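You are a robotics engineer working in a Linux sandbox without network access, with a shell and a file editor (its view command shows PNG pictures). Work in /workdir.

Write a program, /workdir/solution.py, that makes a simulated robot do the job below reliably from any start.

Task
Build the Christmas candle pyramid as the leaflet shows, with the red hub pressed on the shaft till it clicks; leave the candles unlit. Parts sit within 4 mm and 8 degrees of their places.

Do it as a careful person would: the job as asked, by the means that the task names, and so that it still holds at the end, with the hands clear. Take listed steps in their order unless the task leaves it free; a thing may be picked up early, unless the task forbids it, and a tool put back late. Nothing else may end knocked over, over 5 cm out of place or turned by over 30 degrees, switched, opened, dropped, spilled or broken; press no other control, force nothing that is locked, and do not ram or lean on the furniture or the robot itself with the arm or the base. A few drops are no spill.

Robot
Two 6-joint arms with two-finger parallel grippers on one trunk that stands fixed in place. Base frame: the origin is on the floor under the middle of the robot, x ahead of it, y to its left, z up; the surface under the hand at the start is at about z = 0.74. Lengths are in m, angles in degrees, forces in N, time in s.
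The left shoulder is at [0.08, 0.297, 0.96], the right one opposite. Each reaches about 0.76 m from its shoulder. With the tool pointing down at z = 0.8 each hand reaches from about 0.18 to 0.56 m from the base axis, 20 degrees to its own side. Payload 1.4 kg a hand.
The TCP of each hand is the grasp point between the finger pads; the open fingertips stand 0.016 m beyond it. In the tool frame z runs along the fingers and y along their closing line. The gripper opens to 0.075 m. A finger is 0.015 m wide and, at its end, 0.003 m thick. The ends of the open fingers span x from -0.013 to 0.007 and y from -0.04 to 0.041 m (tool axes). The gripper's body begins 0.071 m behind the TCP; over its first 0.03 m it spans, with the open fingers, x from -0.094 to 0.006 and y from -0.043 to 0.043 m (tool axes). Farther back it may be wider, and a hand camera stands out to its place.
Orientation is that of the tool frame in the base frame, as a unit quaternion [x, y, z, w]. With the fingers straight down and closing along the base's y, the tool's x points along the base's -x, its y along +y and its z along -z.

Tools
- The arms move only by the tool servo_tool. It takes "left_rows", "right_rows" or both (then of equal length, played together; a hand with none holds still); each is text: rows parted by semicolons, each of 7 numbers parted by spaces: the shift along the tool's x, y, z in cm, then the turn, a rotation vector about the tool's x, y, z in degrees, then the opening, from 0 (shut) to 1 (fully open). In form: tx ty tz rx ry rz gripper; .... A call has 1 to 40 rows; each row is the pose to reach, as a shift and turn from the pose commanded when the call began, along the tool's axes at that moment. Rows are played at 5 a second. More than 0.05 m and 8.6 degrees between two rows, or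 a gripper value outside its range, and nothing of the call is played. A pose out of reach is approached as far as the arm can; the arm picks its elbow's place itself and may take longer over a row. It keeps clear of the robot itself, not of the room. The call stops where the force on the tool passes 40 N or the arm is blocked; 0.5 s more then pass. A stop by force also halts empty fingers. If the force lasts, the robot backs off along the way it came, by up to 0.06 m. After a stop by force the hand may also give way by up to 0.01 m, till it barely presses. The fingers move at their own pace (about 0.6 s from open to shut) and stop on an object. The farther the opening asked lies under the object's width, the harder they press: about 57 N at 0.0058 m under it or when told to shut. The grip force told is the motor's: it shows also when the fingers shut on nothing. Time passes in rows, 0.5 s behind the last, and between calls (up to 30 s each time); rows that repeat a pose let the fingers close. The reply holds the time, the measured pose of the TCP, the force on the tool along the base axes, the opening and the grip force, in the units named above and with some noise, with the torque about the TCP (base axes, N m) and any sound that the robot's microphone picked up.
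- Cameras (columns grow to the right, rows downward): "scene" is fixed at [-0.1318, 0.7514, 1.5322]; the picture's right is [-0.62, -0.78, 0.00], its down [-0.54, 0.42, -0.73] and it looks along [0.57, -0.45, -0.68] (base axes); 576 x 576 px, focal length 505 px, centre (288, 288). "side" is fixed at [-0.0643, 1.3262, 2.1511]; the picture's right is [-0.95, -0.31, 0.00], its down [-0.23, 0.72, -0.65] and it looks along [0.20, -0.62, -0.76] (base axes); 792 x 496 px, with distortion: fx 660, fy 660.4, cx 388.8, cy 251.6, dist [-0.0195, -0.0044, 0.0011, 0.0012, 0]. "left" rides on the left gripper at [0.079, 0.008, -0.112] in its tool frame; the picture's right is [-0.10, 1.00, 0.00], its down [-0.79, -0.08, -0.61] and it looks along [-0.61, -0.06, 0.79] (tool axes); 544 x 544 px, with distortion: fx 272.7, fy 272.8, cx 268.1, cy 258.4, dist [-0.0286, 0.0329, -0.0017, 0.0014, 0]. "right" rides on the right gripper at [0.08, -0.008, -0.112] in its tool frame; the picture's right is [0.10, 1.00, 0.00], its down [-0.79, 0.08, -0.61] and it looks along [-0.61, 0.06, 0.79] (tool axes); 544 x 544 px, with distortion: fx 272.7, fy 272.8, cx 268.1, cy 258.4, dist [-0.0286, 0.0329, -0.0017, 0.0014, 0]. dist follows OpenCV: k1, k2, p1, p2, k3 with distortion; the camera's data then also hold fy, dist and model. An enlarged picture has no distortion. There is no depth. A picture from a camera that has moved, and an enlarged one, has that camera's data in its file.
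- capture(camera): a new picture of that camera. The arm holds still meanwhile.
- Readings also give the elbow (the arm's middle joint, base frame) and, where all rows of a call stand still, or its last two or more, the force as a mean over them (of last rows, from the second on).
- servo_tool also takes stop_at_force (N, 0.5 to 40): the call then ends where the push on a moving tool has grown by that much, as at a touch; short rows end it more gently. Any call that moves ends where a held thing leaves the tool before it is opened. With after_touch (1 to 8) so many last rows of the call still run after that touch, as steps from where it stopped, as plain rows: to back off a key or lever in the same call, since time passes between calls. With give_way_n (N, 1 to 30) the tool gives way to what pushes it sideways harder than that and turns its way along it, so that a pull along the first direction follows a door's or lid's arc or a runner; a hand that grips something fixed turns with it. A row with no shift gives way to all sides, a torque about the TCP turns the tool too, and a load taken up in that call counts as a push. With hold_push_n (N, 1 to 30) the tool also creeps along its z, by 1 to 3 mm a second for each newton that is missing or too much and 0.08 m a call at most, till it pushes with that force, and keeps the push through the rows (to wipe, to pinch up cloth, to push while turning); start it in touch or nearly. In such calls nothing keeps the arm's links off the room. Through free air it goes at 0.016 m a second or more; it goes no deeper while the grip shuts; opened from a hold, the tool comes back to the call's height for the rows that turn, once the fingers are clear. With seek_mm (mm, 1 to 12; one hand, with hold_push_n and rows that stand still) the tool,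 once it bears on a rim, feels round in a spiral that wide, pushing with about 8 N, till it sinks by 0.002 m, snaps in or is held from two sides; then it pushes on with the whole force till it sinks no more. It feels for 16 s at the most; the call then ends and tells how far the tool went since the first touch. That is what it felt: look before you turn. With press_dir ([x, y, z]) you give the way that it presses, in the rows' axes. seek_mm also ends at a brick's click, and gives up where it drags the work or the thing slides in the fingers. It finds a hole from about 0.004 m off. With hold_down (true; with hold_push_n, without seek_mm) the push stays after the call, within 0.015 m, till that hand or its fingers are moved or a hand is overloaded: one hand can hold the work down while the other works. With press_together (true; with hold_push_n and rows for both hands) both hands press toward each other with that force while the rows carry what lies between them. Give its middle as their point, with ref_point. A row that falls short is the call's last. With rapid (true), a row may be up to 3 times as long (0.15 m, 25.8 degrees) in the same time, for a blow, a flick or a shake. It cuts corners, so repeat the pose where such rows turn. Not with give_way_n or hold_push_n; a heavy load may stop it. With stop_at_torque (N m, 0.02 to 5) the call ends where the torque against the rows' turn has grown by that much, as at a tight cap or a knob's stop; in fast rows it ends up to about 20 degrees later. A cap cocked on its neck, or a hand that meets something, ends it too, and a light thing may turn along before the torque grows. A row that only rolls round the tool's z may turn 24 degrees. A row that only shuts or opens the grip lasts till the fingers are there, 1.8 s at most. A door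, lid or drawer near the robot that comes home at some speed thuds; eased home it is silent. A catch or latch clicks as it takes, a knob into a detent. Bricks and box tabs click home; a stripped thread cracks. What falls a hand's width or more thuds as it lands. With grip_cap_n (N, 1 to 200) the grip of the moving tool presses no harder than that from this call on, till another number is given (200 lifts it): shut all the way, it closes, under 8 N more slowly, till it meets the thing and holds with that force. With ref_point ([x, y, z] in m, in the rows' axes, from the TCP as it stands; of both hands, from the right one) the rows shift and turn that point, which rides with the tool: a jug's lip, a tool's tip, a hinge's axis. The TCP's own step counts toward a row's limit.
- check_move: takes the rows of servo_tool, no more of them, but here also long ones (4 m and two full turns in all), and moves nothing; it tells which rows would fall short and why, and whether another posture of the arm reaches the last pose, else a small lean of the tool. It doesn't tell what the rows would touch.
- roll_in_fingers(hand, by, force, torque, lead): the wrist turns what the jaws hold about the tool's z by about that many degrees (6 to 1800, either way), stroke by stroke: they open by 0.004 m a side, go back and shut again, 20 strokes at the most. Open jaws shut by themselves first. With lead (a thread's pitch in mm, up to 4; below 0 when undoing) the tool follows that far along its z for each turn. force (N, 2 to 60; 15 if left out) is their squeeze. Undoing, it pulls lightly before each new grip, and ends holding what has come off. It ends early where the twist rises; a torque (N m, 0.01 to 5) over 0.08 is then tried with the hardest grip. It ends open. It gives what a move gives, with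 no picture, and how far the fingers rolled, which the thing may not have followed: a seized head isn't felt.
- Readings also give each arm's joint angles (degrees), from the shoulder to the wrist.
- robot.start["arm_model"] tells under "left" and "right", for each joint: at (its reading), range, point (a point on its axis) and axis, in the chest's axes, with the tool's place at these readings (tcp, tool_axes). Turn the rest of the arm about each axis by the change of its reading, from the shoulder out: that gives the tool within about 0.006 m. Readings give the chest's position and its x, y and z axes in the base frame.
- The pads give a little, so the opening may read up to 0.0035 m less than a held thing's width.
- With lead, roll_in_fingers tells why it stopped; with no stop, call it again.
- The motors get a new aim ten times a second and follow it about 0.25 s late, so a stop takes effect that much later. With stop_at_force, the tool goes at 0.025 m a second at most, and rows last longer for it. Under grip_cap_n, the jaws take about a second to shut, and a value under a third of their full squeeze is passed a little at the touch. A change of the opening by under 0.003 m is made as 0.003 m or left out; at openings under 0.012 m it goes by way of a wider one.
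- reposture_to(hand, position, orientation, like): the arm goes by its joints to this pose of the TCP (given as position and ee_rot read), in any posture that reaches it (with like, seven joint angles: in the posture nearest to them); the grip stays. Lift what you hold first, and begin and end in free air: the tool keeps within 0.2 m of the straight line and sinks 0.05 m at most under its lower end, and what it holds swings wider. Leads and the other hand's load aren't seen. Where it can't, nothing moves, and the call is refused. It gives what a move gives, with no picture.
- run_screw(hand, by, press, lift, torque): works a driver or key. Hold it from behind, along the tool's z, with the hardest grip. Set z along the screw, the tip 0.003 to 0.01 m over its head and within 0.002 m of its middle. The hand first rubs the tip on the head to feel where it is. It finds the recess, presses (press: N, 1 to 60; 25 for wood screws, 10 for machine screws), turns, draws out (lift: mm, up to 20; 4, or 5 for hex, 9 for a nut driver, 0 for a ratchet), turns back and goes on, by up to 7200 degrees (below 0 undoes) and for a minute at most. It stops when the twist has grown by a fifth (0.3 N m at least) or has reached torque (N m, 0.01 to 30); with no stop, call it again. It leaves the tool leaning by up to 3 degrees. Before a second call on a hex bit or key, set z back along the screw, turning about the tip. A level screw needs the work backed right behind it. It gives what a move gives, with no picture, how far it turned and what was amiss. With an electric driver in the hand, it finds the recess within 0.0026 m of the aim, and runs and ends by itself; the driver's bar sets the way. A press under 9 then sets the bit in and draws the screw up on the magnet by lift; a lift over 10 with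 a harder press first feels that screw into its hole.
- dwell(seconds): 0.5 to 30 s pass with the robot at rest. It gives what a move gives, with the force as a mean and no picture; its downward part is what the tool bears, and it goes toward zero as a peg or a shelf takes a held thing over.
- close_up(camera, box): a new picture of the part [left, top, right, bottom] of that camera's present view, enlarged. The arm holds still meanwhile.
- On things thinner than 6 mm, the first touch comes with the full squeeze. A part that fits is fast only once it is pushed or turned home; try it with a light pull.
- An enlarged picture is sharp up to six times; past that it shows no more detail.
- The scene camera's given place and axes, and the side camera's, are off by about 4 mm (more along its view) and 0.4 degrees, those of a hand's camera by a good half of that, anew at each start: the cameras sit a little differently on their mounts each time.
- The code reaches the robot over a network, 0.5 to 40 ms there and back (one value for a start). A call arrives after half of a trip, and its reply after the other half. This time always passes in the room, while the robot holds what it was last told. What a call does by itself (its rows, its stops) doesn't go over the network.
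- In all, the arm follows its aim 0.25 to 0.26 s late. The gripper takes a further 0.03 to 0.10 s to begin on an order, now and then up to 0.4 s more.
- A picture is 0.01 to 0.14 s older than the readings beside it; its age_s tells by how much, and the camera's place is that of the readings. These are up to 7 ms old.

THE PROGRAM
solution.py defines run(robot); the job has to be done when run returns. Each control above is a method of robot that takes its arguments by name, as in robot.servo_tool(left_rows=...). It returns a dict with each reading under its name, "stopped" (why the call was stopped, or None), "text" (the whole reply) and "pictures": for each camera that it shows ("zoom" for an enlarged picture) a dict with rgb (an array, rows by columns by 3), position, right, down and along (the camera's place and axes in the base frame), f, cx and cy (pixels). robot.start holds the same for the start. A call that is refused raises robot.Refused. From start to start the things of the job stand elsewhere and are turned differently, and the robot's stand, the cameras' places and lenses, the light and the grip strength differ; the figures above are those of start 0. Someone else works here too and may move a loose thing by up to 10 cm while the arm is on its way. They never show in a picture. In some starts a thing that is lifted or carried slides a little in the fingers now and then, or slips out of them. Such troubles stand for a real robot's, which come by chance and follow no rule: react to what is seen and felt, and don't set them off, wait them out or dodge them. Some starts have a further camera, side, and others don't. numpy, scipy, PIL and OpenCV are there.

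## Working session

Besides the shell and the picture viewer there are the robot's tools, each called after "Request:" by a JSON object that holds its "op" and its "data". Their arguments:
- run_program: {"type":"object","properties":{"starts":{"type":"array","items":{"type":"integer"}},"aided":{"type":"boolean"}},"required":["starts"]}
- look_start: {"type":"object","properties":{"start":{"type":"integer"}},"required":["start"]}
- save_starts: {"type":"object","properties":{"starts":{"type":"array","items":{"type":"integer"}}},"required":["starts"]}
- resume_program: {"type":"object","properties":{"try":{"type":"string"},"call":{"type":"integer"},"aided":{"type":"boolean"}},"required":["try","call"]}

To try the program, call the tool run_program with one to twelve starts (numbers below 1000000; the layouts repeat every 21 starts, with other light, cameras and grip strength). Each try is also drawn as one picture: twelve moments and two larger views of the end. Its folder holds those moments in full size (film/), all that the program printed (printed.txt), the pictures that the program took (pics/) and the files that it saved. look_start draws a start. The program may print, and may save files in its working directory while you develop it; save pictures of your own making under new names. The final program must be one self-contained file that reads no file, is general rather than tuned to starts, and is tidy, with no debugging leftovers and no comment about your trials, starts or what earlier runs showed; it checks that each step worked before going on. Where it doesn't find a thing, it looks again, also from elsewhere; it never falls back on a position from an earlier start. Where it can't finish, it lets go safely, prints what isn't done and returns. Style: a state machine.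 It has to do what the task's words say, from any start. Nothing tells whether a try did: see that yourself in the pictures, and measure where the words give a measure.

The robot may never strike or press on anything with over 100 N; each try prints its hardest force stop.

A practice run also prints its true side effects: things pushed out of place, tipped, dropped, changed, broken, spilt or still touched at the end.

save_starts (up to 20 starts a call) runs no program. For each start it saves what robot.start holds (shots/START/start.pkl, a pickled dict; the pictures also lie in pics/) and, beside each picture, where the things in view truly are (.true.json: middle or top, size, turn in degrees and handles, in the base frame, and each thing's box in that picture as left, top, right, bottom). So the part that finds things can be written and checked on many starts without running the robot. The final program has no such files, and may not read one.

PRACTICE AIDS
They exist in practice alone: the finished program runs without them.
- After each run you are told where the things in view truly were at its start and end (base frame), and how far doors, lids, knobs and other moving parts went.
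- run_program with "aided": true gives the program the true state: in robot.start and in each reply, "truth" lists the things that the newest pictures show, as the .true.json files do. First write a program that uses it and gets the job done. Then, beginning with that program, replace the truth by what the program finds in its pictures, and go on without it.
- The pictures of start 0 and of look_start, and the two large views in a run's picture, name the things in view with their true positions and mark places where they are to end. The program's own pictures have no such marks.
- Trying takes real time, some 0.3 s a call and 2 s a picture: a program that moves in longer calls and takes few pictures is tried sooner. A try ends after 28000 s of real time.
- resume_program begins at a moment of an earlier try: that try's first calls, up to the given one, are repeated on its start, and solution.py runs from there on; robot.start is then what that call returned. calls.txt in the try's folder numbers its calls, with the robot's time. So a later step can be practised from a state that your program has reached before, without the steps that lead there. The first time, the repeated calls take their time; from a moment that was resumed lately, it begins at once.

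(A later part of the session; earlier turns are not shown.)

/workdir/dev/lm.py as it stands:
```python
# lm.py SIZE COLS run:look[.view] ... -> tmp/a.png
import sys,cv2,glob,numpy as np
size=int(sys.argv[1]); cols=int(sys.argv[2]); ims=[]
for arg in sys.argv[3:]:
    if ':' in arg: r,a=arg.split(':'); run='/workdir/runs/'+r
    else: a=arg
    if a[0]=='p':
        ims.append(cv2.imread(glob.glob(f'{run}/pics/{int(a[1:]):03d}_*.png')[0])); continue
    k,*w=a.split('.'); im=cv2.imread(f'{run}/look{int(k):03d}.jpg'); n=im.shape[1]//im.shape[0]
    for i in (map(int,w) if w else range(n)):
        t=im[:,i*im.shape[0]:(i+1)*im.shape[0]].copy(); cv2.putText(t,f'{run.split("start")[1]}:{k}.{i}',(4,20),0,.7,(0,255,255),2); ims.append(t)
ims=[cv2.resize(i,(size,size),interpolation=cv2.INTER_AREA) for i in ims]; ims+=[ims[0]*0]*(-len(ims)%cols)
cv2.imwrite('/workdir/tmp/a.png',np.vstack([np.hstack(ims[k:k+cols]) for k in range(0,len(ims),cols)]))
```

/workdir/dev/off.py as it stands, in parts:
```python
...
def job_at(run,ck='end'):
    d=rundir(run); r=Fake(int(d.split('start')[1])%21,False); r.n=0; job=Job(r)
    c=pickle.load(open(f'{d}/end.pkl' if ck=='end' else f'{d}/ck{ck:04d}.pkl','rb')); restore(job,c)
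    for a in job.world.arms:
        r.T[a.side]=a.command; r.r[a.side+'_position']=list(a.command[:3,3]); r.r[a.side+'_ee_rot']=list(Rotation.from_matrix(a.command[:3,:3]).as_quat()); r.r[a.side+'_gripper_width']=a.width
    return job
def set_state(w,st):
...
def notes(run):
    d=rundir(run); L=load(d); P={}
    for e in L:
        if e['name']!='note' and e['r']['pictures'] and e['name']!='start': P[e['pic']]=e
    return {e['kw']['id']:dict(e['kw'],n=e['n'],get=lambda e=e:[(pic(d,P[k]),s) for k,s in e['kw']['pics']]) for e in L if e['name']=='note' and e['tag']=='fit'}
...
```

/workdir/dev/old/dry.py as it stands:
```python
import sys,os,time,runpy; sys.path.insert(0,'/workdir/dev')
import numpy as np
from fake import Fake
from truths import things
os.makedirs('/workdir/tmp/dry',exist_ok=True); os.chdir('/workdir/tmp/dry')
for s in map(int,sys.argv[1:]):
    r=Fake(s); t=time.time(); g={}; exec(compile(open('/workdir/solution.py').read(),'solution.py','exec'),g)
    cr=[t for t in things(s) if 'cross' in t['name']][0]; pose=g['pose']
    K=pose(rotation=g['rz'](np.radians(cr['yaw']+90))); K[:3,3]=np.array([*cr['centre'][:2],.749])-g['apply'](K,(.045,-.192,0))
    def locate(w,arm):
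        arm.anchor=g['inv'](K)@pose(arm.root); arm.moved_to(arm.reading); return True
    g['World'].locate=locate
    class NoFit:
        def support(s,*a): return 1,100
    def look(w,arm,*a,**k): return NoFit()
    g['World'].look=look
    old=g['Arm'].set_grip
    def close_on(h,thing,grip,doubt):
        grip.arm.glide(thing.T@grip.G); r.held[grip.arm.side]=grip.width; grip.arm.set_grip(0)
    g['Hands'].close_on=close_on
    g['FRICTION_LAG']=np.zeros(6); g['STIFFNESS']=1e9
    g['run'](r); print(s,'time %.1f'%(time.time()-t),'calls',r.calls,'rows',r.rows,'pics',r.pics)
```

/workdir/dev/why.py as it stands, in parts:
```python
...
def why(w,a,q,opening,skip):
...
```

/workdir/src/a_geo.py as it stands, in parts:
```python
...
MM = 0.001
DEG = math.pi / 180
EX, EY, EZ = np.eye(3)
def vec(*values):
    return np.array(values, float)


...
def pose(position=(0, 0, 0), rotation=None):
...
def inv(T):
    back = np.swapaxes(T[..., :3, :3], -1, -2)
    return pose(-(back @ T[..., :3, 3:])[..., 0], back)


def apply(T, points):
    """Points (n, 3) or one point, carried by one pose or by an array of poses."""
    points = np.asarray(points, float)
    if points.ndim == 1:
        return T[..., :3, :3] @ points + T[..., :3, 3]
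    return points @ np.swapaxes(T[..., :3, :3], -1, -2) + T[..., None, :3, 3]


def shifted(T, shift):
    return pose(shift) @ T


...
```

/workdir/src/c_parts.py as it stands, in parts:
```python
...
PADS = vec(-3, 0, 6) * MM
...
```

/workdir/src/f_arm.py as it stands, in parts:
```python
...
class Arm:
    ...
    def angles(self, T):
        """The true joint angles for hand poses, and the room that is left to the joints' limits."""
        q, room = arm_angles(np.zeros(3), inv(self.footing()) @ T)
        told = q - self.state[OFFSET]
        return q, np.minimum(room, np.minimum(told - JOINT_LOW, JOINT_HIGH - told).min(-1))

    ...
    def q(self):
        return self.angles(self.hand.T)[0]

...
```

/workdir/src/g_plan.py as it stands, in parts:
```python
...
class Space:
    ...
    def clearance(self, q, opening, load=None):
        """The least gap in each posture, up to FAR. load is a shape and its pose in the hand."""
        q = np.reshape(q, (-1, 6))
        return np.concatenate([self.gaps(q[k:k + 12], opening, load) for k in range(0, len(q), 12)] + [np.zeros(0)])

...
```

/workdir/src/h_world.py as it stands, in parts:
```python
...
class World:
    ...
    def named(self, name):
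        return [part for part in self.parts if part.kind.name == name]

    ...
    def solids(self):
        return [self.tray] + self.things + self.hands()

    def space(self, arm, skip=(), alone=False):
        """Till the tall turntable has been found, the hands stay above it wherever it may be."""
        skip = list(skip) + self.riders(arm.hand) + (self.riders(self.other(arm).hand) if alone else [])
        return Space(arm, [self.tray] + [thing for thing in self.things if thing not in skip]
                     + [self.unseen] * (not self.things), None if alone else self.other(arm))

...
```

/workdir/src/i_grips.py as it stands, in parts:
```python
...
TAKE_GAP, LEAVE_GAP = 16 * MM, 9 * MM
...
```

View /workdir/tmp/a.png

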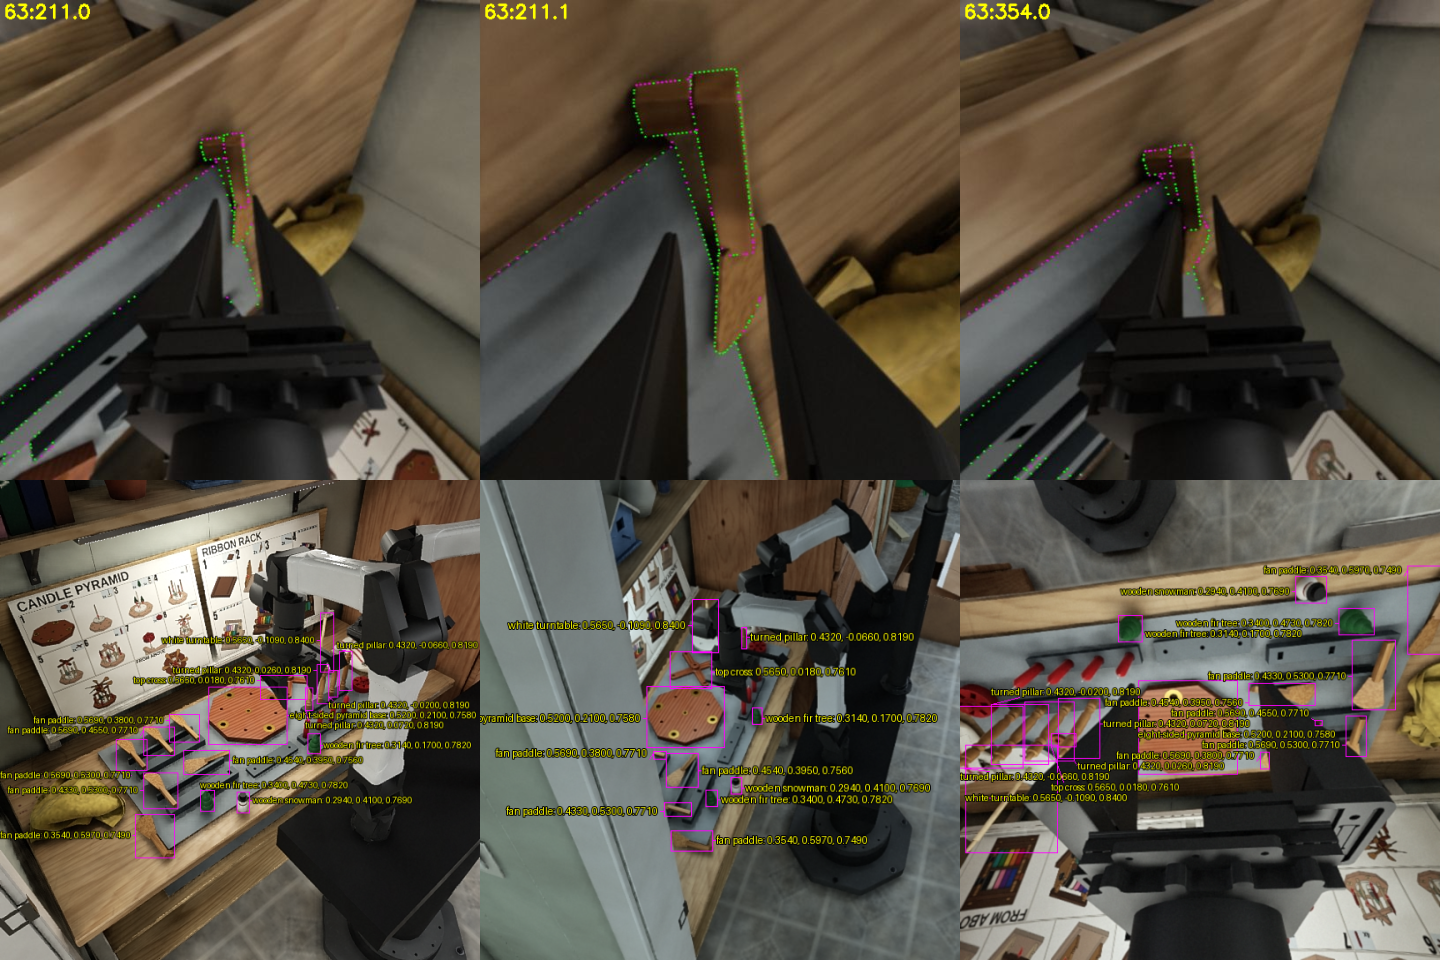

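```bash
cd /workdir/dev; export OMP_NUM_THREADS=1 OPENBLAS_NUM_THREADS=1; rm -f ../tmp/a.png; awk '/^== /{n=$4; s=$2} n>=1012 && (s=="take"||s=="plan")' ../runs/035_start76/dev.txt | grep -E "route|grasp|width|!!|== take|lifted" | cut -c1-150 | awk '/grasp/{g++; if(g>3&&g<11) next} /== take/{g=0} {print}' | head -80; grep -n -A3 "== take call 1012" ../runs/035_start76/dev.txt | cut -c1-120;  cat holds.py | cut -c1-220
```

```text
   route paddle 1.3 [('left', 90, array([ 7., -7., 18.])), ('right', 90, array([50.,  5., 18.])), ('left', 30, array([19.,  0., 25.]))] turn 0 15.9s
== take call 1012 cpu 177
   grasp near [ 1.17 -1.06  1.38] [-1.3   0.18  0.88]
   grasp miss [ 1.94 -0.28  6.22] [-1.44  1.65 11.88]
   grasp near [ 0.25 -0.21 -1.18] [ 6.24  0.03 -2.53]
!! trouble Blocked('the fingers do not get round the paddle') 
   route paddle 2.3 [('left', 90, array([ 7., -7., 18.])), ('right', 90, array([50.,  5., 18.])), ('left', 30, array([19.,  0., 25.]))] turn 0 13.2s
== take call 1084 cpu 190
   grasp near [-0.45 -1.57  2.23] [0.96 1.15 1.1 ]
   grasp near [-0.42 -1.65  0.95] [-4.9   0.49  1.44]
   grasp miss [ 0.09 -1.66  6.52] [-4.32  1.91 11.44]
!! trouble Blocked('the fingers do not get round the paddle') 
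   route paddle 2.6 [('left', 90, array([ 7., -7., 18.])), ('right', 90, array([50.,  5., 18.])), ('left', 30, array([19.,  0., 25.]))] turn 0 6.5s
== take call 1159 cpu 201
   grasp near [-0.93 -2.2   0.83] [-4.68  0.67  0.75]
   grasp near [ 0.16 -1.71  0.08] [ 5.13  0.41 -0.05]
   grasp miss [-0.13 -0.79  6.67] [-8.42  3.85 12.19]
!! trouble Blocked('the fingers do not get round the paddle') 
   route paddle 2.7 [('left', 90, array([ 7., -7., 18.])), ('right', 90, array([50.,  5., 18.])), ('left', 30, array([19.,  0., 25.]))] turn 0 4.8s
== take call 1241 cpu 213
   grasp near [-1.2  -1.47  1.21] [-1.99  0.42  0.58]
   grasp miss [-0.73 -1.93  6.64] [-5.1   2.46 12.43]
   grasp near [-2.23 -0.38 -0.65] [ 3.13  0.11 -1.57]
!! trouble Blocked('the fingers do not get round the paddle') 
   route paddle 2.8 [('left', 90, array([ 7., -7., 18.])), ('right', 90, array([50.,  5., 18.])), ('left', 30, array([19.,  0., 25.]))] turn 0 5.1s
== take call 1316 cpu 224
   grasp near [0.3  0.04 1.12] [-0.34 -0.47  1.5 ]
   grasp miss [-0.24 -0.7   6.54] [-8.06  1.22 10.91]
   grasp near [-2.    0.03 -0.12] [ 5.59 -0.53 -1.14]
!! trouble Blocked('the fingers do not get round the paddle') 
   route paddle 2.7 [('left', 90, array([ 7., -7., 18.])), ('right', 90, array([50.,  5., 18.])), ('left', 30, array([19.,  0., 25.]))] turn 0 5.0s
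== take call 1387 cpu 235
   grasp near [-2.12 -2.83  0.41] [-5.68  0.64  0.34]
   grasp near [ 0.77 -0.02  1.06] [-4.87  0.79  0.75]
   grasp miss [ 1.12 -0.07  6.74] [-9.09  2.58 11.19]
!! trouble Blocked('the fingers do not get round the paddle') 
   route paddle 2.8 [('left', 90, array([ 7., -7., 18.])), ('right', 90, array([50.,  5., 18.])), ('left', 30, array([19.,  0., 25.]))] turn 0 5.3s
== take call 1466 cpu 247
   grasp near [-2.3  -2.53 -0.53] [ 1.88 -0.21  0.92]
   grasp near [-1.13 -1.02 -0.33] [ 1.45  0.61 -0.79]
   grasp miss [-0.1  -0.13  6.7 ] [-8.68  1.27 13.2 ]
!! trouble Blocked('the fingers do not get round the paddle') 
   route paddle 2.7 [('left', 90, array([ 7., -7., 18.])), ('right', 90, array([50.,  5., 18.])), ('left', 30, array([19.,  0., 25.]))] turn 0 5.2s
== take call 1544 cpu 258
   grasp near [ 0.2  -1.66  0.65] [-6.31  0.16  0.93]
   grasp near [-1.35 -0.48 -0.79] [-6.73 -0.01  1.23]
   grasp miss [ 0.07 -0.7   6.63] [-8.4   2.63 12.5 ]
!! trouble Blocked('the fingers do not get round the paddle') 
   route paddle 3.1 [('left', 90, array([19., -7., 18.])), ('right', 90, array([50.,  5., 18.])), ('left', 30, array([19.,  0., 25.]))] turn 0 4.2s
== take call 1620 cpu 267
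   grasp near [ 0.96 -3.21 -2.16] [ 6.91 -0.31 -1.13]
   grasp near [ 1.13 -1.61 -0.71] [ 1.17  0.62 -2.89]
   grasp miss [ 1.5  -0.3   1.37] [-5.33  1.62  1.34]
   width 9.700000000000001 10.3
   lifted [ 0.67 -0.95 -2.49]
   route paddle 7.6 [('left', 90, array([18., -8., 18.])), ('right', 90, array([50.,  5., 18.])), ('left', 30, array([19.,  0., 25.]))] turn 0 1.8s
   route paddle 6.6 [('right', 89, array([52.,  4., 18.])), ('left', 30, array([19.,  0., 25.]))] turn 0 5.9s
   route paddle 10.8 [] turn 0 0.0s
1366:== take call 1012 cpu 177
1367-     look 247 tray 0.94/617 | l  -0.4  -0.3   0.8   0.1   0.1  -0.1 m3
1368-       paddle    0.95/285  -0.3  -0.5  -0.1  -0.4  -0.1  -0.2 | sd   0.7   0.4   0.7   0.6   0.5   0.2
1369-      hover [-1.14 -1.73 -1.97] droop [0. 0. 0.] warp [ 0.2  -0.17 -0.67]
from dry import *
def bare(k):
    job=job_at(surveyed(k),43); w=job.world
    for t in w.parts:
        if t.kind.name not in('paddle','base'): t.known=False
    loose=[t for t in w.named('paddle') if t.known and not (t.T[2,2]>.97 and t.T[2,3]>4*MM)]
    for t in w.named('paddle'):
        if t not in loose: t.known=False
    return job,w,loose
if __name__=='__main__':
  for k in map(int,sys.argv[1:]):
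    job,w,loose=bare(k); kind=w.kinds['paddle']
    x=np.round(apply(kind.grasps,(-.003,0,.006))[:,0]*1000)
    for t in loose:
        out=[]
        for tight in(0,1):
            r=Router(w,[t],[],job.base,NO_ROUTE,tight)
            s=np.max([r.taking(a,t) for a in w.arms],0)
            stem=~kind.by_blade(kind.widths)
            out.append('sq %.1f ask %.1f b43 %.1f b31 %.1f'%tuple(1000*s[m].max() for m in(stem&kind.square,stem&~kind.square,kind.widths>.04,(kind.widths>.03)&(kind.widths<.04))))
        roll=math.atan2(t.T[2,1],t.T[2,2])/DEG
        print(k,np.round(t.T[:3,3]*1000),'roll %.0f pitch %.0f yaw %.0f'%(roll,-math.asin(t.T[2,0])/DEG,math.atan2(t.T[1,0],t.T[0,0])/DEG),'stemz',np.round(apply(t.T,vec((0,0,.0183),(.05,0,.0183)))[:,2]*1000),' | '.join(
```

```bash
cd /workdir/dev; export OMP_NUM_THREADS=1 OPENBLAS_NUM_THREADS=1; rm -f ../tmp/a.png; python3 lm.py 480 3 035_start76:247 249.1; cat > t6.py <<'E'
from why import *
job=job_at('035_start76'); w=job.world; N=notes('035_start76')
for i in (248,249):
    set_state(w,N[i]['after']); a=w.arms[0]; st=N[i]['after']['arms'][0]; a.state=st['state']; a.reading=st['read']
    t=[p for p in w.named('paddle') if not p.parent][0]
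    print(t.T, a.hand.T,a.width)
    for dz in (0,.003,.006,.009,.012) if i==248 else (0,):
        T=a.hand.T@pose((0,0,dz)); q=a.angles(T)[0]
        print(dz,why(w,a,q,a.width,[]),end='')
        for s,n in list(zip(a.solids(),'palm cam f f'.split()))[2:]:
            p=apply(T@inv(a.hand.T)@s.T,s.shape.corners); print('   ',n,p[p[:,2].argmin()]*1000,end='')
        print()
E
python3 t6.py; python3 holds.py 0 6 8 13 14 | cut -c1-220
```

```text
[[-0.97 -0.14 -0.18  0.03]
 [ 0.2  -0.09 -0.98  0.16]
 [ 0.12 -0.99  0.12  0.  ]
 [ 0.    0.    0.    1.  ]] [[-0.91  0.18  0.37  0.01]
 [ 0.12  0.98 -0.18  0.14]
 [-0.4  -0.12 -0.91  0.03]
 [ 0.    0.    0.    1.  ]] 0.02
0 {'tray': 1.3, 'paddle': 4.6}    f [ 12.07 154.71  13.18]    f [  7.88 132.56  15.81]
0.003 {'tray': 1.3, 'paddle': 3.7}    f [ 13.19 154.17  10.45]    f [  9.   132.02  13.08]
0.006 {'tray': 1.3, 'paddle': 3.5}    f [ 14.31 153.64   7.72]    f [ 10.12 131.48  10.35]
0.009 {'tray': 1.3, 'paddle': 1.3}    f [ 15.43 153.1    4.99]    f [ 11.24 130.95   7.62]
0.012 {'tray': 1.3, 'paddle': 0.5, 'room0': 3.8}    f [ 16.55 152.57   2.26]    f [ 12.36 130.41   4.89]
[[-0.97 -0.14 -0.19  0.03]
 [ 0.2  -0.1  -0.97  0.16]
 [ 0.12 -0.98  0.12  0.  ]
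 [ 0.    0.    0.    1.  ]] [[-0.91  0.18  0.37  0.01]
 [ 0.12  0.98 -0.17  0.14]
 [-0.39 -0.11 -0.91  0.02]
 [ 0.    0.    0.    1.  ]] 0.02
0 {'tray': 2.4, 'paddle': 3.5}    f [ 15.5  152.59   7.09]    f [ 11.47 130.4    9.67]Traceback (most recent call last):
  File "/workdir/dev/holds.py", line 20, in <module>
    out.append('sq %.1f ask %.1f b43 %.1f b31 %.1f'%tuple(1000*s[m].max() for m in(stem&kind.square,stem&~kind.square,kind.widths>.04,(kind.widths>.03)&(kind.widths<.04))))
                                                    ~~~~~^^^^^^^^^^^^^^^^^^^^^^^^^^^^^^^^^^^^^^^^^^^^^^^^^^^^^^^^^^^^^^^^^^^^^^^^^^^^^^^^^^^^^^^^^^^^^^^^^^^^^^^^^^^^^^^^^^
  File "/workdir/dev/holds.py", line 20, in <genexpr>
    out.append('sq %.1f ask %.1f b43 %.1f b31 %.1f'%tuple(1000*s[m].max() for m in(stem&kind.square,stem&~kind.square,kind.widths>.04,(kind.widths>.03)&(kind.widths<.04))))
                                                               ~~~~~~~~^^
    return umr_maximum(a, axis, None, out, keepdims, initial, where)
ValueError: zero-size array to reduction operation maximum which has no identity
```

View /workdir/tmp/a.png

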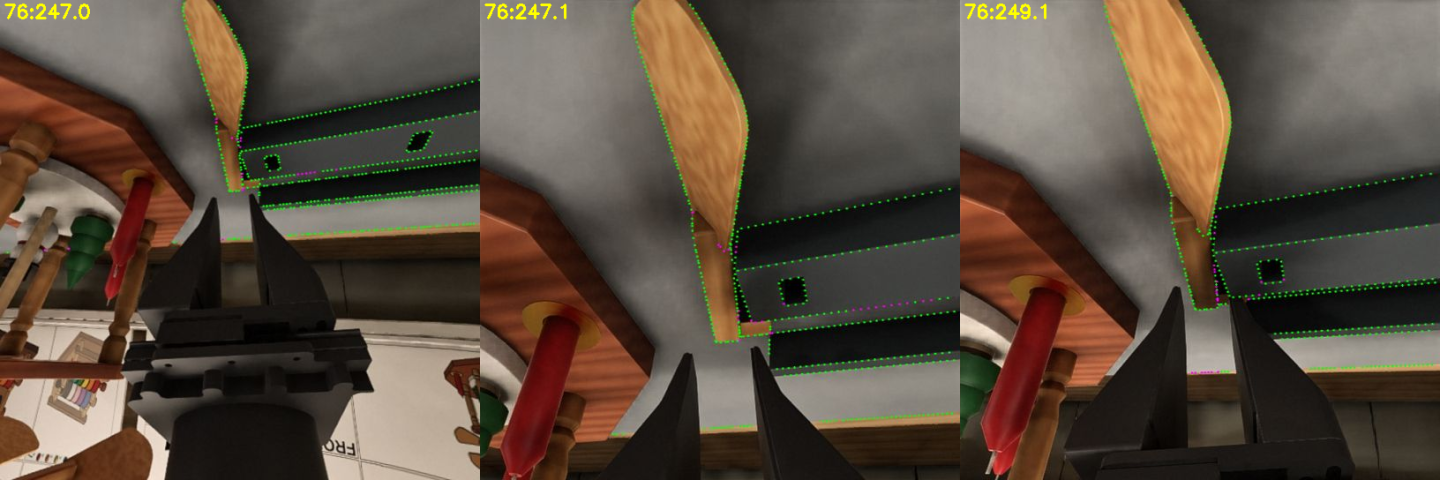

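```bash
cd /workdir/dev; export OMP_NUM_THREADS=1 OPENBLAS_NUM_THREADS=1; sed -n '/^class Shape/,$p' ../src/b_shape.py | sed -n '1,175p' | grep -n -E "skin|def |grain" | head -60; cat > t7.py <<'E'
from why import *
import sys
for run in sys.argv[1:]:
    job=job_at(run); w=job.world; k=w.kinds['paddle']
    for t in [p for p in w.named('paddle') if not p.parent]:
        print(run,t.T[:3,3]*1000,'roll %.0f'%(math.atan2(t.T[2,1],t.T[2,2])/DEG),'stem',np.round(apply(t.T,vec((0,0,.0183),(.05,0,.0183)))*1000).tolist())
        for a in w.arms:
            T=t.T@k.grasps; st=np.array([T@pose((0,0,-d*MM)) for d in (0,8,18,35)]+[shifted(T,EZ*.025)]); q,room=a.angles(st); room=room.min(0)
            sp=w.space(a,[t],alone=True); ok=np.flatnonzero((T[:,2,2]<-.2)&(room>-.3))
            c=np.array([[sp.clearance(q[s,i],k.widths[i]+LEAVE_GAP)[0] for s in range(5)] for i in ok]).reshape(-1,5)
            for j in np.argsort(-c.min(1))[:14]:
                i=ok[j]
                if c[j].min()>-.0015: print('  ',a.side,i,np.round(c[j]*1000,1),'room %.2f'%room[i],'q',np.round(q[0,i]/DEG),'z',T[i,:3,2],'w %.0f'%(k.widths[i]*1000),np.round(apply(k.grasps[i],PADS)*1000))
E
python3 t7.py 035_start63; grep -n "JOINT_LOW\b.*=" ../src/a_geo.py
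```

```text
4:    def __init__(self, spacing=1.0, grain=4.0):
5:        self.spacing, self.grain, self.grid = spacing, grain, None
6:        self.edges, self.limbs, self.skin, self.spots = [], [], [], []
9:    def edge(self, points, tangents, normal_a, normal_b, stuff_a, stuff_b=None):
14:    def line(self, start, end, *faces):
18:    def patch(self, a, b, c, d):
19:        """Covers the face between the lines ab and cd with skin points."""
20:        u, v = (np.linspace(0, 1, 2 + int(max(norm(p), norm(q)) / self.grain * 1.5))
23:        self.skin.append((near + v[:, None, None] * (far - near)).reshape(-1, 3) * MM)
25:    def cell(self, lower, upper, stuff):
38:    def loft(self, lower, upper, stuff=None, sharp=True, foot=True, lid=True):
57:    def prism(self, outline, z0, z1, stuff=None, frame=np.eye(4), **style):
60:    def box(self, x0, x1, y0, y1, z0, z1, stuff=None, **style):
63:    def mark(self, outline, z, inside, outside):
70:    def disc(self, centre, radius, z, inside, outside):
76:    def spot(self, point, stuff):
81:    def lathe(self, profile, stuff, creases=()):
94:                self.skin.append(with_z(ring(radius, 3 + int(radius * 1.5), z), z) * MM)
103:    def done(self, symmetry=1):
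108:        skin = np.vstack(self.skin)
109:        self.corners = skin[np.unique((skin @ SPOKES.T).argmax(0))]
110:        self.skin = np.vstack([thinned(skin, self.grain * MM), self.corners])
112:        self.centre = (self.skin.min(0) + self.skin.max(0)) / 2
113:        self.radius = norm(self.skin - self.centre).max()
116:    def outline(self, eye):
141:    def hides(self, eye, points, margin):
159:    def distance(self, points):
162:            self.step = max(1.0 * MM, np.prod(np.ptp(self.skin, axis=0) + 2 * FAR) ** (1 / 3) / 100)
163:            self.corner = np.float32(self.skin.min(0) - FAR - self.step)
165:                    for low, high in zip(self.corner, self.skin.max(0))]
035_start63 [-220.57  377.4    -7.41] roll -50 stem [[-220.0, 391.0, 4.0], [-170.0, 390.0, 1.0]]
   left 528 [ 0.3  5.9 10.5  2.7 17. ] room 0.16 q [ 75.  57.   3. -36. -39. 108.] z [ 0.54 -0.47 -0.7 ] w 12 [ 1. -0. 20.]
   left 1339 [0.3 4.9 5.2 5.9 4.6] room 0.34 q [ 42.  64. -31. -28.  -8. -43.] z [ 0.04 -0.16 -0.99] w 43 [101.  -4.  22.]
   left 1338 [0.2 7.8 7.1 6.  8.3] room -0.22 q [ 49.  53. -10. -33.  -3. 130.] z [-0.07 -0.16 -0.98] w 43 [92. -3. 22.]
   left 1340 [0.1 8.  8.6 9.3 7.9] room -0.20 q [ 51.  50.  -3. -41.  -7. 129.] z [ 0.04 -0.16 -0.99] w 43 [92. -3. 22.]
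   left 1337 [-0.   4.4  3.7  2.6  4.9] room 0.14 q [ 41.  71. -43. -18.  -4. -42.] z [-0.07 -0.16 -0.98] w 43 [102.  -3.  22.]
   left 1341 [-0.1  5.4  6.8  9.3  4.3] room 0.50 q [ 44.  59. -21. -36. -12. -44.] z [ 0.14 -0.16 -0.98] w 43 [100.  -4.  23.]
   left 1052 [-0.4  1.6 10.6 17.  16.7] room 1.13 q [ 36.  41.  19. -72.  23. -40.] z [-0.05  0.43 -0.9 ] w 12 [38. -5. 20.]
   left 1055 [-0.4  1.9 10.9 17.  16.7] room -0.17 q [ 49.  29.  43. -93.  14. 125.] z [ 0.05  0.42 -0.91] w 12 [28. -4. 19.]
   left 1244 [-0.4  1.  10.  17.  15.6] room -0.28 q [ 44.  32.  36. -83.  21. 131.] z [-0.05  0.43 -0.9 ] w 12 [41. -5. 20.]
   left 1245 [-0.4  1.  10.1 17.  15.8] room -0.20 q [ 47.  30.  41. -91.  15. 127.] z [ 0.05  0.42 -0.91] w 12 [41. -4. 19.]
   left 821 [-0.4  2.8  9.2 17.  17. ] room 0.97 q [ 39.  36.  28. -82.  18. -45.] z [ 0.05  0.42 -0.91] w 12 [24. -5. 20.]
   left 819 [-0.4  2.4 10.1 17.  16.9] room 1.09 q [ 37.  40.  22. -74.  22. -42.] z [-0.05  0.43 -0.9 ] w 12 [24. -5. 20.]
   left 1054 [-0.4  2.  11.  17.  16.7] room 1.02 q [ 37.  38.  25. -80.  18. -44.] z [ 0.05  0.42 -0.91] w 12 [37. -5. 20.]
   left 1057 [-0.4  1.1 10.1 17.  15.6] room -0.09 q [  52.   29.   47. -100.    8.  122.] z [ 0.16  0.41 -0.9 ] w 12 [28. -4. 19.]
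141:JOINT_LOW = vec(-148, -88, -88, -178, -88, -118) * DEG
```

```bash
cd /workdir; sed -n '/    def done/,$p' src/b_shape.py; sed -n '/^def thinned/,/^$/p' src/*.py; grep -n "\.skin" src/*.py | cut -c1-140
```

```text
    def done(self, symmetry=1):
        self.symmetry = symmetry
        self.edges = np.vstack(self.edges or [np.zeros((0, 14))])
        self.limbs = np.vstack(self.limbs or [np.zeros((0, 5))])
        self.planes, self.spheres = np.array(self.planes), np.array(self.spheres)
        skin = np.vstack(self.skin)
        self.corners = skin[np.unique((skin @ SPOKES.T).argmax(0))]
        self.skin = np.vstack([thinned(skin, self.grain * MM), self.corners])
        self.flat = self.stuffs[0] == PINE and not len(self.limbs)
        self.centre = (self.skin.min(0) + self.skin.max(0)) / 2
        self.radius = norm(self.skin - self.centre).max()
        return self

    def outline(self, eye):
        """What shows from eye: points, tangents, the stuff to the left and right (-1: open), and a lottery."""
        point, tangent, a, b = (self.edges[:, k:k + 3] for k in (0, 3, 6, 9))
        stuff_a, stuff_b = self.edges[:, 12], self.edges[:, 13]
        sight = unit(eye - point)
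        face_a, face_b = (a * sight).sum(1), (b * sight).sum(1)
        only_a, only_b = (face_a > 0) & (face_b <= 0), (face_b > 0) & (face_a <= 0)
        both = (face_a > 0) & (face_b > 0) & (stuff_b >= 0)
        keep = np.flatnonzero(only_a | only_b | both)
        flip = only_b[keep] | (both & (face_a < 0.06) & (face_b > face_a))[keep]
        own = np.where(flip & (stuff_b[keep] >= 0), stuff_b[keep], stuff_a[keep])
        other = np.where((both & (np.minimum(face_a, face_b) > 0.06))[keep], stuff_b[keep], -1)
        found = [(point[keep], tangent[keep] * np.where(flip, -1, 1)[:, None], own, other, keep)]
        radius, z, out, up, stuff = self.limbs.T
        cosine = (out * radius + up * (z - eye[2])) / (out * max(math.hypot(*eye[:2]), 1e-9))
        keep = np.flatnonzero(np.abs(cosine) < 1)
        for side in (1, -1):
            angle = math.atan2(eye[1], eye[0]) + side * np.arccos(cosine[keep])
            way = np.column_stack([np.cos(angle), np.sin(angle)])
            found.append((np.column_stack([way * radius[keep, None], z[keep]]),
                          side * np.column_stack([-way * up[keep, None], out[keep]]),
                          stuff[keep], np.full(len(keep), -1), keep))
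        point, tangent, own, other, index = (np.concatenate(column) for column in zip(*found))
        return point, tangent, own.astype(int), other.astype(int), index * GOLDEN % 1

    def hides(self, eye, points, margin):
        """Which points lie behind the solid, grown by margin, as seen from eye."""
        rays = points - eye
        length = norm(rays)
        rays = rays / length[:, None]
        centres = self.spheres[:, :3] - eye
        along = rays @ centres.T
        reach = self.spheres[:, 3] + max(margin, 0) * 1.7
        i, k = np.nonzero(((centres ** 2).sum(1) - along ** 2 < reach ** 2) & (along - reach < length[:, None]))
        planes = self.planes[k]
        rate = np.einsum('pfd,pd->pf', planes[..., :3], rays[i])
        cross = (planes[..., 3] + margin - planes[..., :3] @ eye) / np.where(np.abs(rate) < 1e-9, 1e-9, rate)
        enter = np.where(rate <= -1e-9, cross, 0).max(1, initial=0)
        leave = np.where(rate > -1e-9, cross, np.inf).min(1, initial=np.inf)
        hidden = np.zeros(len(points), bool)
        hidden[i[(enter < leave) & (enter < length[i] - 4 * max(margin, 0))]] = True
        return hidden

    def distance(self, points):
        """How far points lie outside the solid (below 0: inside), up to FAR, read from a grid."""
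        if self.grid is None:
            self.step = max(1.0 * MM, np.prod(np.ptp(self.skin, axis=0) + 2 * FAR) ** (1 / 3) / 100)
            self.corner = np.float32(self.skin.min(0) - FAR - self.step)
            axes = [np.arange(low, high + FAR + 2 * self.step, self.step, dtype=np.float32)
                    for low, high in zip(self.corner, self.skin.max(0))]
            self.grid = np.full([len(axis) for axis in axes], FAR, np.float32)
            for planes, sphere in zip(np.float32(self.planes), self.spheres):
                window = tuple(slice(*np.searchsorted(axis, (c - sphere[3] - FAR, c + sphere[3] + FAR)))
                               for axis, c in zip(axes, sphere))
                x, y, z = np.ix_(*(axis[part] for axis, part in zip(axes, window)))
                depth = functools.reduce(np.maximum, (a * x + b * y + (c * z - d) for a, b, c, d in planes))
                self.grid[window] = np.minimum(self.grid[window], depth)
            self.grid[[0, -1]] = self.grid[:, [0, -1]] = self.grid[:, :, [0, -1]] = FAR
        index = ((points - self.corner) * np.float32(1 / self.step) + np.float32(0.5)).astype(np.int32)
        return self.grid.take(np.ravel_multi_index(np.moveaxis(index, -1, 0), self.grid.shape, mode='clip'))
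def thinned(points, grain):
    return points[np.unique(np.round(points / grain) @ (1, 1e4, 1e8), return_index=True)[1]]

src/b_shape.py:44:        self.edges, self.limbs, self.skin, self.spots = [], [], [], []
src/b_shape.py:61:        self.skin.append((near + v[:, None, None] * (far - near)).reshape(-1, 3) * MM)
src/b_shape.py:132:                self.skin.append(with_z(ring(radius, 3 + int(radius * 1.5), z), z) * MM)
src/b_shape.py:146:        skin = np.vstack(self.skin)
src/b_shape.py:148:        self.skin = np.vstack([thinned(skin, self.grain * MM), self.corners])
src/b_shape.py:150:        self.centre = (self.skin.min(0) + self.skin.max(0)) / 2
src/b_shape.py:151:        self.radius = norm(self.skin - self.centre).max()
src/b_shape.py:200:            self.step = max(1.0 * MM, np.prod(np.ptp(self.skin, axis=0) + 2 * FAR) ** (1 / 3) / 100)
src/b_shape.py:201:            self.corner = np.float32(self.skin.min(0) - FAR - self.step)
src/b_shape.py:203:                    for low, high in zip(self.corner, self.skin.max(0))]
src/d_see.py:128:        pixels = self.pixels(apply(tray.T, tray.shape.skin[np.abs(tray.shape.skin[:, 2]) < 0.1 * MM]))[0]
src/e_find.py:168:    points = shape.skin[rng.integers(len(shape.skin), size=1500)] + rng.normal(0, 4 * MM, (1500, 3))
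src/e_find.py:207:    return a.shape.distance(apply(inv(a.T) @ b.T, b.shape.skin[::3])).min() < -depth or (
src/e_find.py:232:        poses = [frame.T @ turned(pose(), rx(math.pi), np.median(shape.skin, axis=0))]
src/g_plan.py:72:        cloud = np.vstack([apply(solid.T, solid.shape.skin) for solid in solids])
src/h_world.py:50:                points = apply(inv(G[:9:2]), self.shape.skin)
src/i_grips.py:50:    skins = [apply(other.T, other.shape.skin) for other in world.things if other is not thing and other not in thing.chain
src/i_grips.py:82:        palm, stalk = np.cumsum([len(solid.shape.skin) for solid in a.arm.solids()[:2]])
```

```bash
cd /workdir/dev; export OMP_NUM_THREADS=1 OPENBLAS_NUM_THREADS=1; rm -f ../tmp/a.png; head -30 ../runs/035_start70/dev.txt | cut -c1-160; ls ../runs/035_start70/pics | head -30 | tr '\n' ' '; python3 lm.py 330 4 035_start70:p4 p5 p6 p7 p8 p9 p10 p11; sed -n '/^def camera_guesses/,/^def [a-bd-z]/p' ../src/e_find.py
```

```text
== survey call 0 cpu 1
!! trouble Blocked('the tray is not in sight') 
== recover call 20 cpu 13
== survey call 21 cpu 13
!! trouble Blocked('the tray is not in sight') 
== recover call 41 cpu 24
== survey call 42 cpu 24
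     look 1 tray 0.50/437 | l   0.0   0.4  -0.8  -0.1  -0.1  -0.0 m0
     look 2 tray 0.52/854 | l   0.8   6.1  -0.3  -0.4  -0.5   0.2 m6
     look 3 tray 0.54/778 | l   1.4  -0.4  -0.9   0.1  -0.1  -0.1 m1
     look 4 tray 0.59/817 | l   3.0  -2.2   0.0  -0.3  -0.3   0.1 m4
     look 5 tray 0.55/901 | l   0.2  -1.3  -1.0  -0.1   0.2  -0.1 m2
     look 6 tray 0.54/828 | l  -0.1   0.6  -0.6   0.1  -0.0   0.2 m3
     look 7 tray 0.50/883 | l  -1.3  -1.2   0.3  -0.4   0.4  -0.1 m9
     look 8 tray 0.74/711 | l   0.5  -0.1   3.2  -0.2  -0.1   0.0 m11
     look 9 tray 0.58/393 | r   0.5   0.3  -0.3  -0.0  -0.0  -0.1 m0
     look 10 tray 0.72/600 | r   3.6   2.6   5.4   0.0  -0.1  -0.3 m11
     look 11 tray 0.67/786 | r  -1.4  -1.9  -0.6  -0.6   0.2   0.2 m7
     look 12 tray 0.57/757 | r   2.2  -2.4  -4.2  -0.1  -0.3  -0.3 m19
     look 13 tray 0.72/400 | r   3.1  -3.0  -1.1  -0.4   0.0  -0.2 m8
     look 14 tray 0.69/760 | r   0.1  -0.9  -2.0  -0.0  -0.2  -0.3 m9
   found base 0.90 [41.98  7.94 -0.  ] tilt 0 yaw 2
   found candle 0.88 [-162.42 -102.77   -0.02] tilt 0 yaw -0
   found candle 0.83 [-162.6  -151.49    1.24] tilt 0 yaw 123
   found candle 0.69 [-162.47  -54.59   -0.  ] tilt 0 yaw -164
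   found candle 0.77 [-162.65 -199.9     1.43] tilt 0 yaw -164
   found pillar 0.81 [ -88.31 -184.1     3.24] tilt 0 yaw -0
   found pillar 0.73 [ -88.41 -275.62    3.07] tilt 0 yaw -25
   found pillar 0.80 [ -88.27 -138.08    3.38] tilt 0 yaw -97
   found pillar 0.74 [ -88.65 -229.93    3.7 ] tilt 0 yaw -159
000_left.json 000_left.png 000_right.json 000_right.png 000_scene.json 000_scene.png 000_side.json 000_side.png 005_left.json 005_left.png 007_left.json 007_left.png 010_left.json 010_left.png 012_left.json 012_left.png 014_left.json 014_left.png 017_left.json 017_left.png 019_left.json 019_left.png 022_left.json 022_left.png 024_left.json 024_left.png 030_left.json 030_left.png 033_left.json 033_left.png def camera_guesses(view, frames, count=6):
    """Poses of the camera from which the flat parts of the frames would look most like the picture.
    It may be shifted by 0.2 m and turned by 8 degrees from where it is believed to be."""
    step, cells = 4 * MM, (256, 384)
    believed = view.camera.T
    eye = believed[:3, 3]
    spots, turns = [], []
    for frame in frames:
        local, tangent = frame.shape.outline(apply(inv(frame.T), eye))[:2]
        points, tangent = apply(frame.T, local), tangent @ frame.T[:3, :3].T
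        keep = (points[:, 2] < 25 * MM) & (np.abs(tangent[:, 2]) < 0.1)
        spots.append((eye + (points - eye) * (eye[2] / (eye[2] - points[:, 2:])))[keep] - eye * (1, 1, 0))
        turns.append(-(tangent[keep, 1] + 1j * tangent[keep, 0]) ** 2 * frame.shape.spacing)
    spots, turns = np.vstack(spots), np.concatenate(turns)
    waves = np.meshgrid(*(scipy.fft.fftfreq(n) for n in cells), indexing='ij')
    blur = np.exp(-2 * math.pi ** 2 * (waves[0] ** 2 + waves[1] ** 2))
    yaws, templates = np.arange(-8, 9, 2) * DEG, []
    for yaw in yaws:
        template = np.zeros(cells, complex)
        index = np.round(spots @ rz(yaw).T / step).astype(int)
        np.add.at(template, (index[:, 0] % cells[0], index[:, 1] % cells[1]), turns * np.exp(-2j * yaw))
        templates.append(np.complex64(np.conj(scipy.fft.fft2(template)) * blur))
    offsets = np.stack([*np.meshgrid(*((np.arange(n) - n // 2) * step for n in cells), indexing='ij'),
                        np.zeros(cells)], -1)
    plausible_shift = norm(offsets) < 0.2
    found = []
    for tilt in itertools.product(np.arange(-7.5, 8, 2.5) * DEG, repeat=2):
        camera = turned(believed, rot([*tilt, 0]), eye)
        pixels, depth = view.pixels(apply(believed @ inv(camera), offsets + eye * (1, 1, 0)))
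        field = edge_field(view.sample(pixels, 1)) * (view.inside(pixels, 4) & (depth > 0.03))
        spectrum = scipy.fft.fft2(np.complex64(field))
        for yaw, template in zip(yaws, templates):
            match = scipy.fft.ifft2(spectrum * template).real * plausible_shift
            best = np.unravel_index(match.argmax(), cells)
            found.append((match[best], shifted(turned(camera, rz(-yaw), eye), -offsets[best] @ rz(yaw))))
    return [camera for _, camera in sorted(found, key=lambda item: -item[0])[:count]]


class Volume:
    """Values on a grid that fills a box."""

    def __init__(self, low, high, step):
        axes = [np.arange(*span, dtype=np.float32) for span in zip(low, high, step)]
        self.low, self.step, self.size = np.float32(low), np.float32(step), [len(axis) for axis in axes]
        self.cells = np.stack(np.meshgrid(*axes, indexing='ij'), -1).reshape(-1, 3)

    def index(self, points):
        index = ((points - self.low) / self.step + 0.5).astype(np.int32)
        return np.ravel_multi_index(np.moveaxis(index, -1, 0), self.size, mode='clip')

    def draw(self, chance, count, rng):
        chance = np.float64(chance) * (self.cells[:, 0] > TABLE_EDGE - 20 * MM) + 1e-12
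        return rng.choice(len(chance), count, p=chance / chance.sum())


class Evidence:
    """How far some views agree on each stuff in each cell of a box, and on level edges of pine near its floor."""

    def __init__(self, views, low, high):
        self.box = Volume((*low, -16 * MM), (*high, 130 * MM), vec(4, 4, 4) * MM)
        self.floor = Volume((*low, -9 * MM), (*high, 48 * MM), vec(2, 2, 4) * MM)
        shares = np.zeros((len(self.box.cells), BLACK + 2), np.float32)
        edges = np.zeros((*self.floor.size, 2), np.complex64)
        for view in views:
            maps = self.maps(view)
            shares += self.lookup(view, maps, self.box.cells)[1]
            for k, level in enumerate(np.moveaxis(self.floor.cells.reshape(*self.floor.size, 3), 2, 0)):
                pixels, found = self.lookup(view, maps[..., [PINE, -1]], level)
                edges[..., k, 0] += edge_field(view.sample(pixels)) * cv2.dilate(found[..., 0], np.ones((3, 3)))
                edges[..., k, 1] += found[..., 1]
        self.shares = (shares[:, :-1] / (shares[:, -1:] + 1)).T.copy()
        self.edges = (edges[..., 0] / (edges[..., 1] + 1)).ravel()

    @staticmethod
    def maps(view):
        """At half the picture's size: a map for each stuff, and one of where the hand isn't in the way."""
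        pixels = np.stack(np.meshgrid(*(np.arange(1, n + 1, 2.0) for n in view.size)), -1)
        logs = log_colour(view.sample(pixels, 1))
        maps = [resemblance(logs, stuff, (0.2, 0.025, 0.03)) for stuff in range(BLACK + 1)]
        maps[PINE] *= np.clip((logs[..., 1] + 0.22 * (logs[..., 0] - 5)) / 0.7, 0, 1) ** 2
        coarse = pixels[2::4, 2::4]
        shown = view.shows(view.camera.T[:3, 3] + view.rays(coarse.reshape(-1, 2)) * 0.25).reshape(coarse.shape[:2])
        shown = cv2.resize(np.float32(shown), pixels.shape[1::-1])
        return np.stack(maps + [np.ones_like(shown)], -1) * shown[..., None]

    @staticmethod
    def lookup(view, maps, points):
        """The points' pixels and what the maps hold there, weighted by how near and how steep the view is."""
        pixels, depth = view.pixels(points)
        column, row = np.moveaxis((np.clip(pixels, 0, view.size - 1) / 2).astype(int), -1, 0)
        rays = points - np.float32(view.camera.T[:3, 3])
        weight = rays[..., 2] ** 2 / (rays ** 2).sum(-1) ** 2 * (view.inside(pixels, 4) & (depth > 0.05))
        return pixels, maps[row, column] * weight[..., None]

    def explain(self, frame):
        """Strikes out what a solid accounts for."""
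        near = np.flatnonzero(norm(self.box.cells - np.float32(frame.middle)) < frame.shape.radius + FAR)
        near = near[frame.shape.distance(apply(np.float32(inv(frame.T)), self.box.cells[near])) < 8 * MM]
        self.shares[np.ix_(list(set(frame.shape.stuffs) - {None}), near)] *= 0.3

    def guesses(self, shape, rolls, rng):
        """Likely poses of a shape, the best first. It stands (roll 0) or lies, rolled about its x by one of rolls.
        A turned shape is found by its colours, a flat one also by its edges."""
        points, stuff, weight = probes(shape, rng)
        flat = shape.flat

        def poses(rows):
            axes = rz(rows[:, 3]) @ ry(rows[:, 4]) @ rx(rows[:, 5])
            return pose(rows[:, :3] - axes @ shape.centre, axes)

        def rate(rows):
            T = np.float32(poses(rows))
            lowest = (T[:, 2, :3] @ shape.corners.T).min(1) + T[:, 2, 3]
            adrift = (np.maximum(np.abs(lowest - 6 * MM) - 16 * MM, 0) + np.maximum(TABLE_EDGE - rows[:, 0], 0)
                      + np.clip(lowest - 3 * MM, 0, 9 * MM) * (rows[:, 5] == 0) / 2)
            score = self.shares[stuff, self.box.index(apply(T, points))] @ weight - adrift / (30 * MM)
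            if not flat:
                return score
            along = (T[:, 1, :3] + 1j * T[:, 0, :3]) @ np.float32(rims[:, 3:6].T)
            return 0.3 * score - 2 * (self.edges[self.floor.index(apply(T, np.float32(rims[:, :3])))] * along.conj() ** 2).real.mean(1)

        count = 200000 if flat else 40000
        rows = np.zeros((count, 6))
        rows[:, 3], rows[:, 5] = rng.uniform(0, 2 * math.pi, count), rng.choice(rolls, count)
        if flat:
            rims = shape.edges[(shape.edges[:, 0] > 50 * MM) | (rng.random(len(shape.edges)) < 0.4)]
            rims = rims[rng.choice(len(rims), 60, replace=False)]
            cells, anchors = self.floor.draw(np.abs(self.edges) ** 3, count, rng), rims[rng.integers(len(rims), size=count)]
            along = (rx(rows[:, 5]) @ anchors[:, 3:6, None])[..., 0]
            rows[:, 3] = -np.angle(self.edges[cells]) / 2 - np.arctan2(along[:, 1], along[:, 0]) + math.pi * rng.integers(2, size=count)
            rows[:, :3], rows[:, 4], anchors = self.floor.cells[cells], rng.normal(0, 0.15, count), anchors[:, :3]
        else:
            main = np.bincount(stuff).argmax()
            rows[:, :3] = self.box.cells[self.box.draw(self.shares[main] ** 4, count, rng)]
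            anchors = rng.choice(points[(weight > 0) & (stuff == main)], count)
        rows[:, :3] -= (poses(rows)[:, :3, :3] @ (anchors - shape.centre)[..., None])[..., 0]
        for width in (1, 0.8, 0.6, 0.4, 0.3, 0.2, 0.15):
            score = np.concatenate([rate(some) for some in np.array_split(rows, 1 + len(rows) // 4000)])
            order = np.argsort(-score)
            bins = np.round(rows[order] / (0.04, 0.04, 1, math.pi / 2, 9, math.pi / 2)) % (99, 99, 1, 4, 1, 4) @ (1, 100, 0, 1e4, 0, 1e5)
            best = order[np.sort(np.unique(bins, return_index=True)[1])[:int(100 + 250 * width) * 2]]
            found, lying = list(zip(score[best], poses(rows[best]))), rows[best, 5:] != 0
            steps = rng.normal(0, width, (24, len(best), 6)) * (vec(3, 3, 3, 50, 70, 200) if flat else vec(6, 6, 6, 250, 150, 250)) / 1000
            steps[..., 4:] *= lying
            steps[0] = 0
            rows = (rows[best] + steps).reshape(-1, 6)
        return found


def probes(shape, rng, count=50):Traceback (most recent call last):
  File "/workdir/dev/lm.py", line 8, in <module>
    ims.append(cv2.imread(glob.glob(f'{run}/pics/{int(a[1:]):03d}_*.png')[0])); continue
                          ~~~~~~~~~~~~~~~~~~~~~~~~~~~~~~~~~~~~~~~~~~~~~~~^^^
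IndexError: list index out of range
```

```bash
cd /workdir/dev; export OMP_NUM_THREADS=1 OPENBLAS_NUM_THREADS=1; rm -f ../tmp/a.png; python3 lm.py 544 3 035_start70:1.0 2.0 4.0; for d in ../runs/03[45]_*; do awk -v d=$(basename $d) '/^     look/ && $2<=14 {split($4,a,"/"); s[$6]+=a[1]; n[$6]++} END{printf "%s l %.2f r %.2f\n", d, s["l"]/n["l"], s["r"]/n["r"]}' $d/dev.txt; done | paste - - -
```

```text
034_start42 l 0.67 r 0.65	034_start43 l 0.68 r 0.69	034_start44 l 0.62 r 0.70
034_start45 l 0.67 r 0.70	034_start46 l 0.66 r 0.64	034_start47 l 0.64 r 0.71
034_start48 l 0.64 r 0.69	034_start50 l 0.64 r 0.61	034_start53 l 0.66 r 0.66
034_start56 l 0.66 r 0.65	034_start57 l 0.66 r 0.70	034_start60 l 0.66 r 0.64
035_start63 l 0.62 r 0.67	035_start64 l 0.69 r 0.72	035_start70 l 0.56 r 0.66
035_start71 l 0.63 r 0.65	035_start72 l 0.65 r 0.69	035_start73 l 0.71 r 0.71
035_start75 l 0.66 r 0.64	035_start76 l 0.69 r 0.69	035_start79 l 0.62 r 0.66
035_start80 l 0.68 r 0.71	035_start82 l 0.66 r 0.59	035_start83 l 0.63 r 0.67
```

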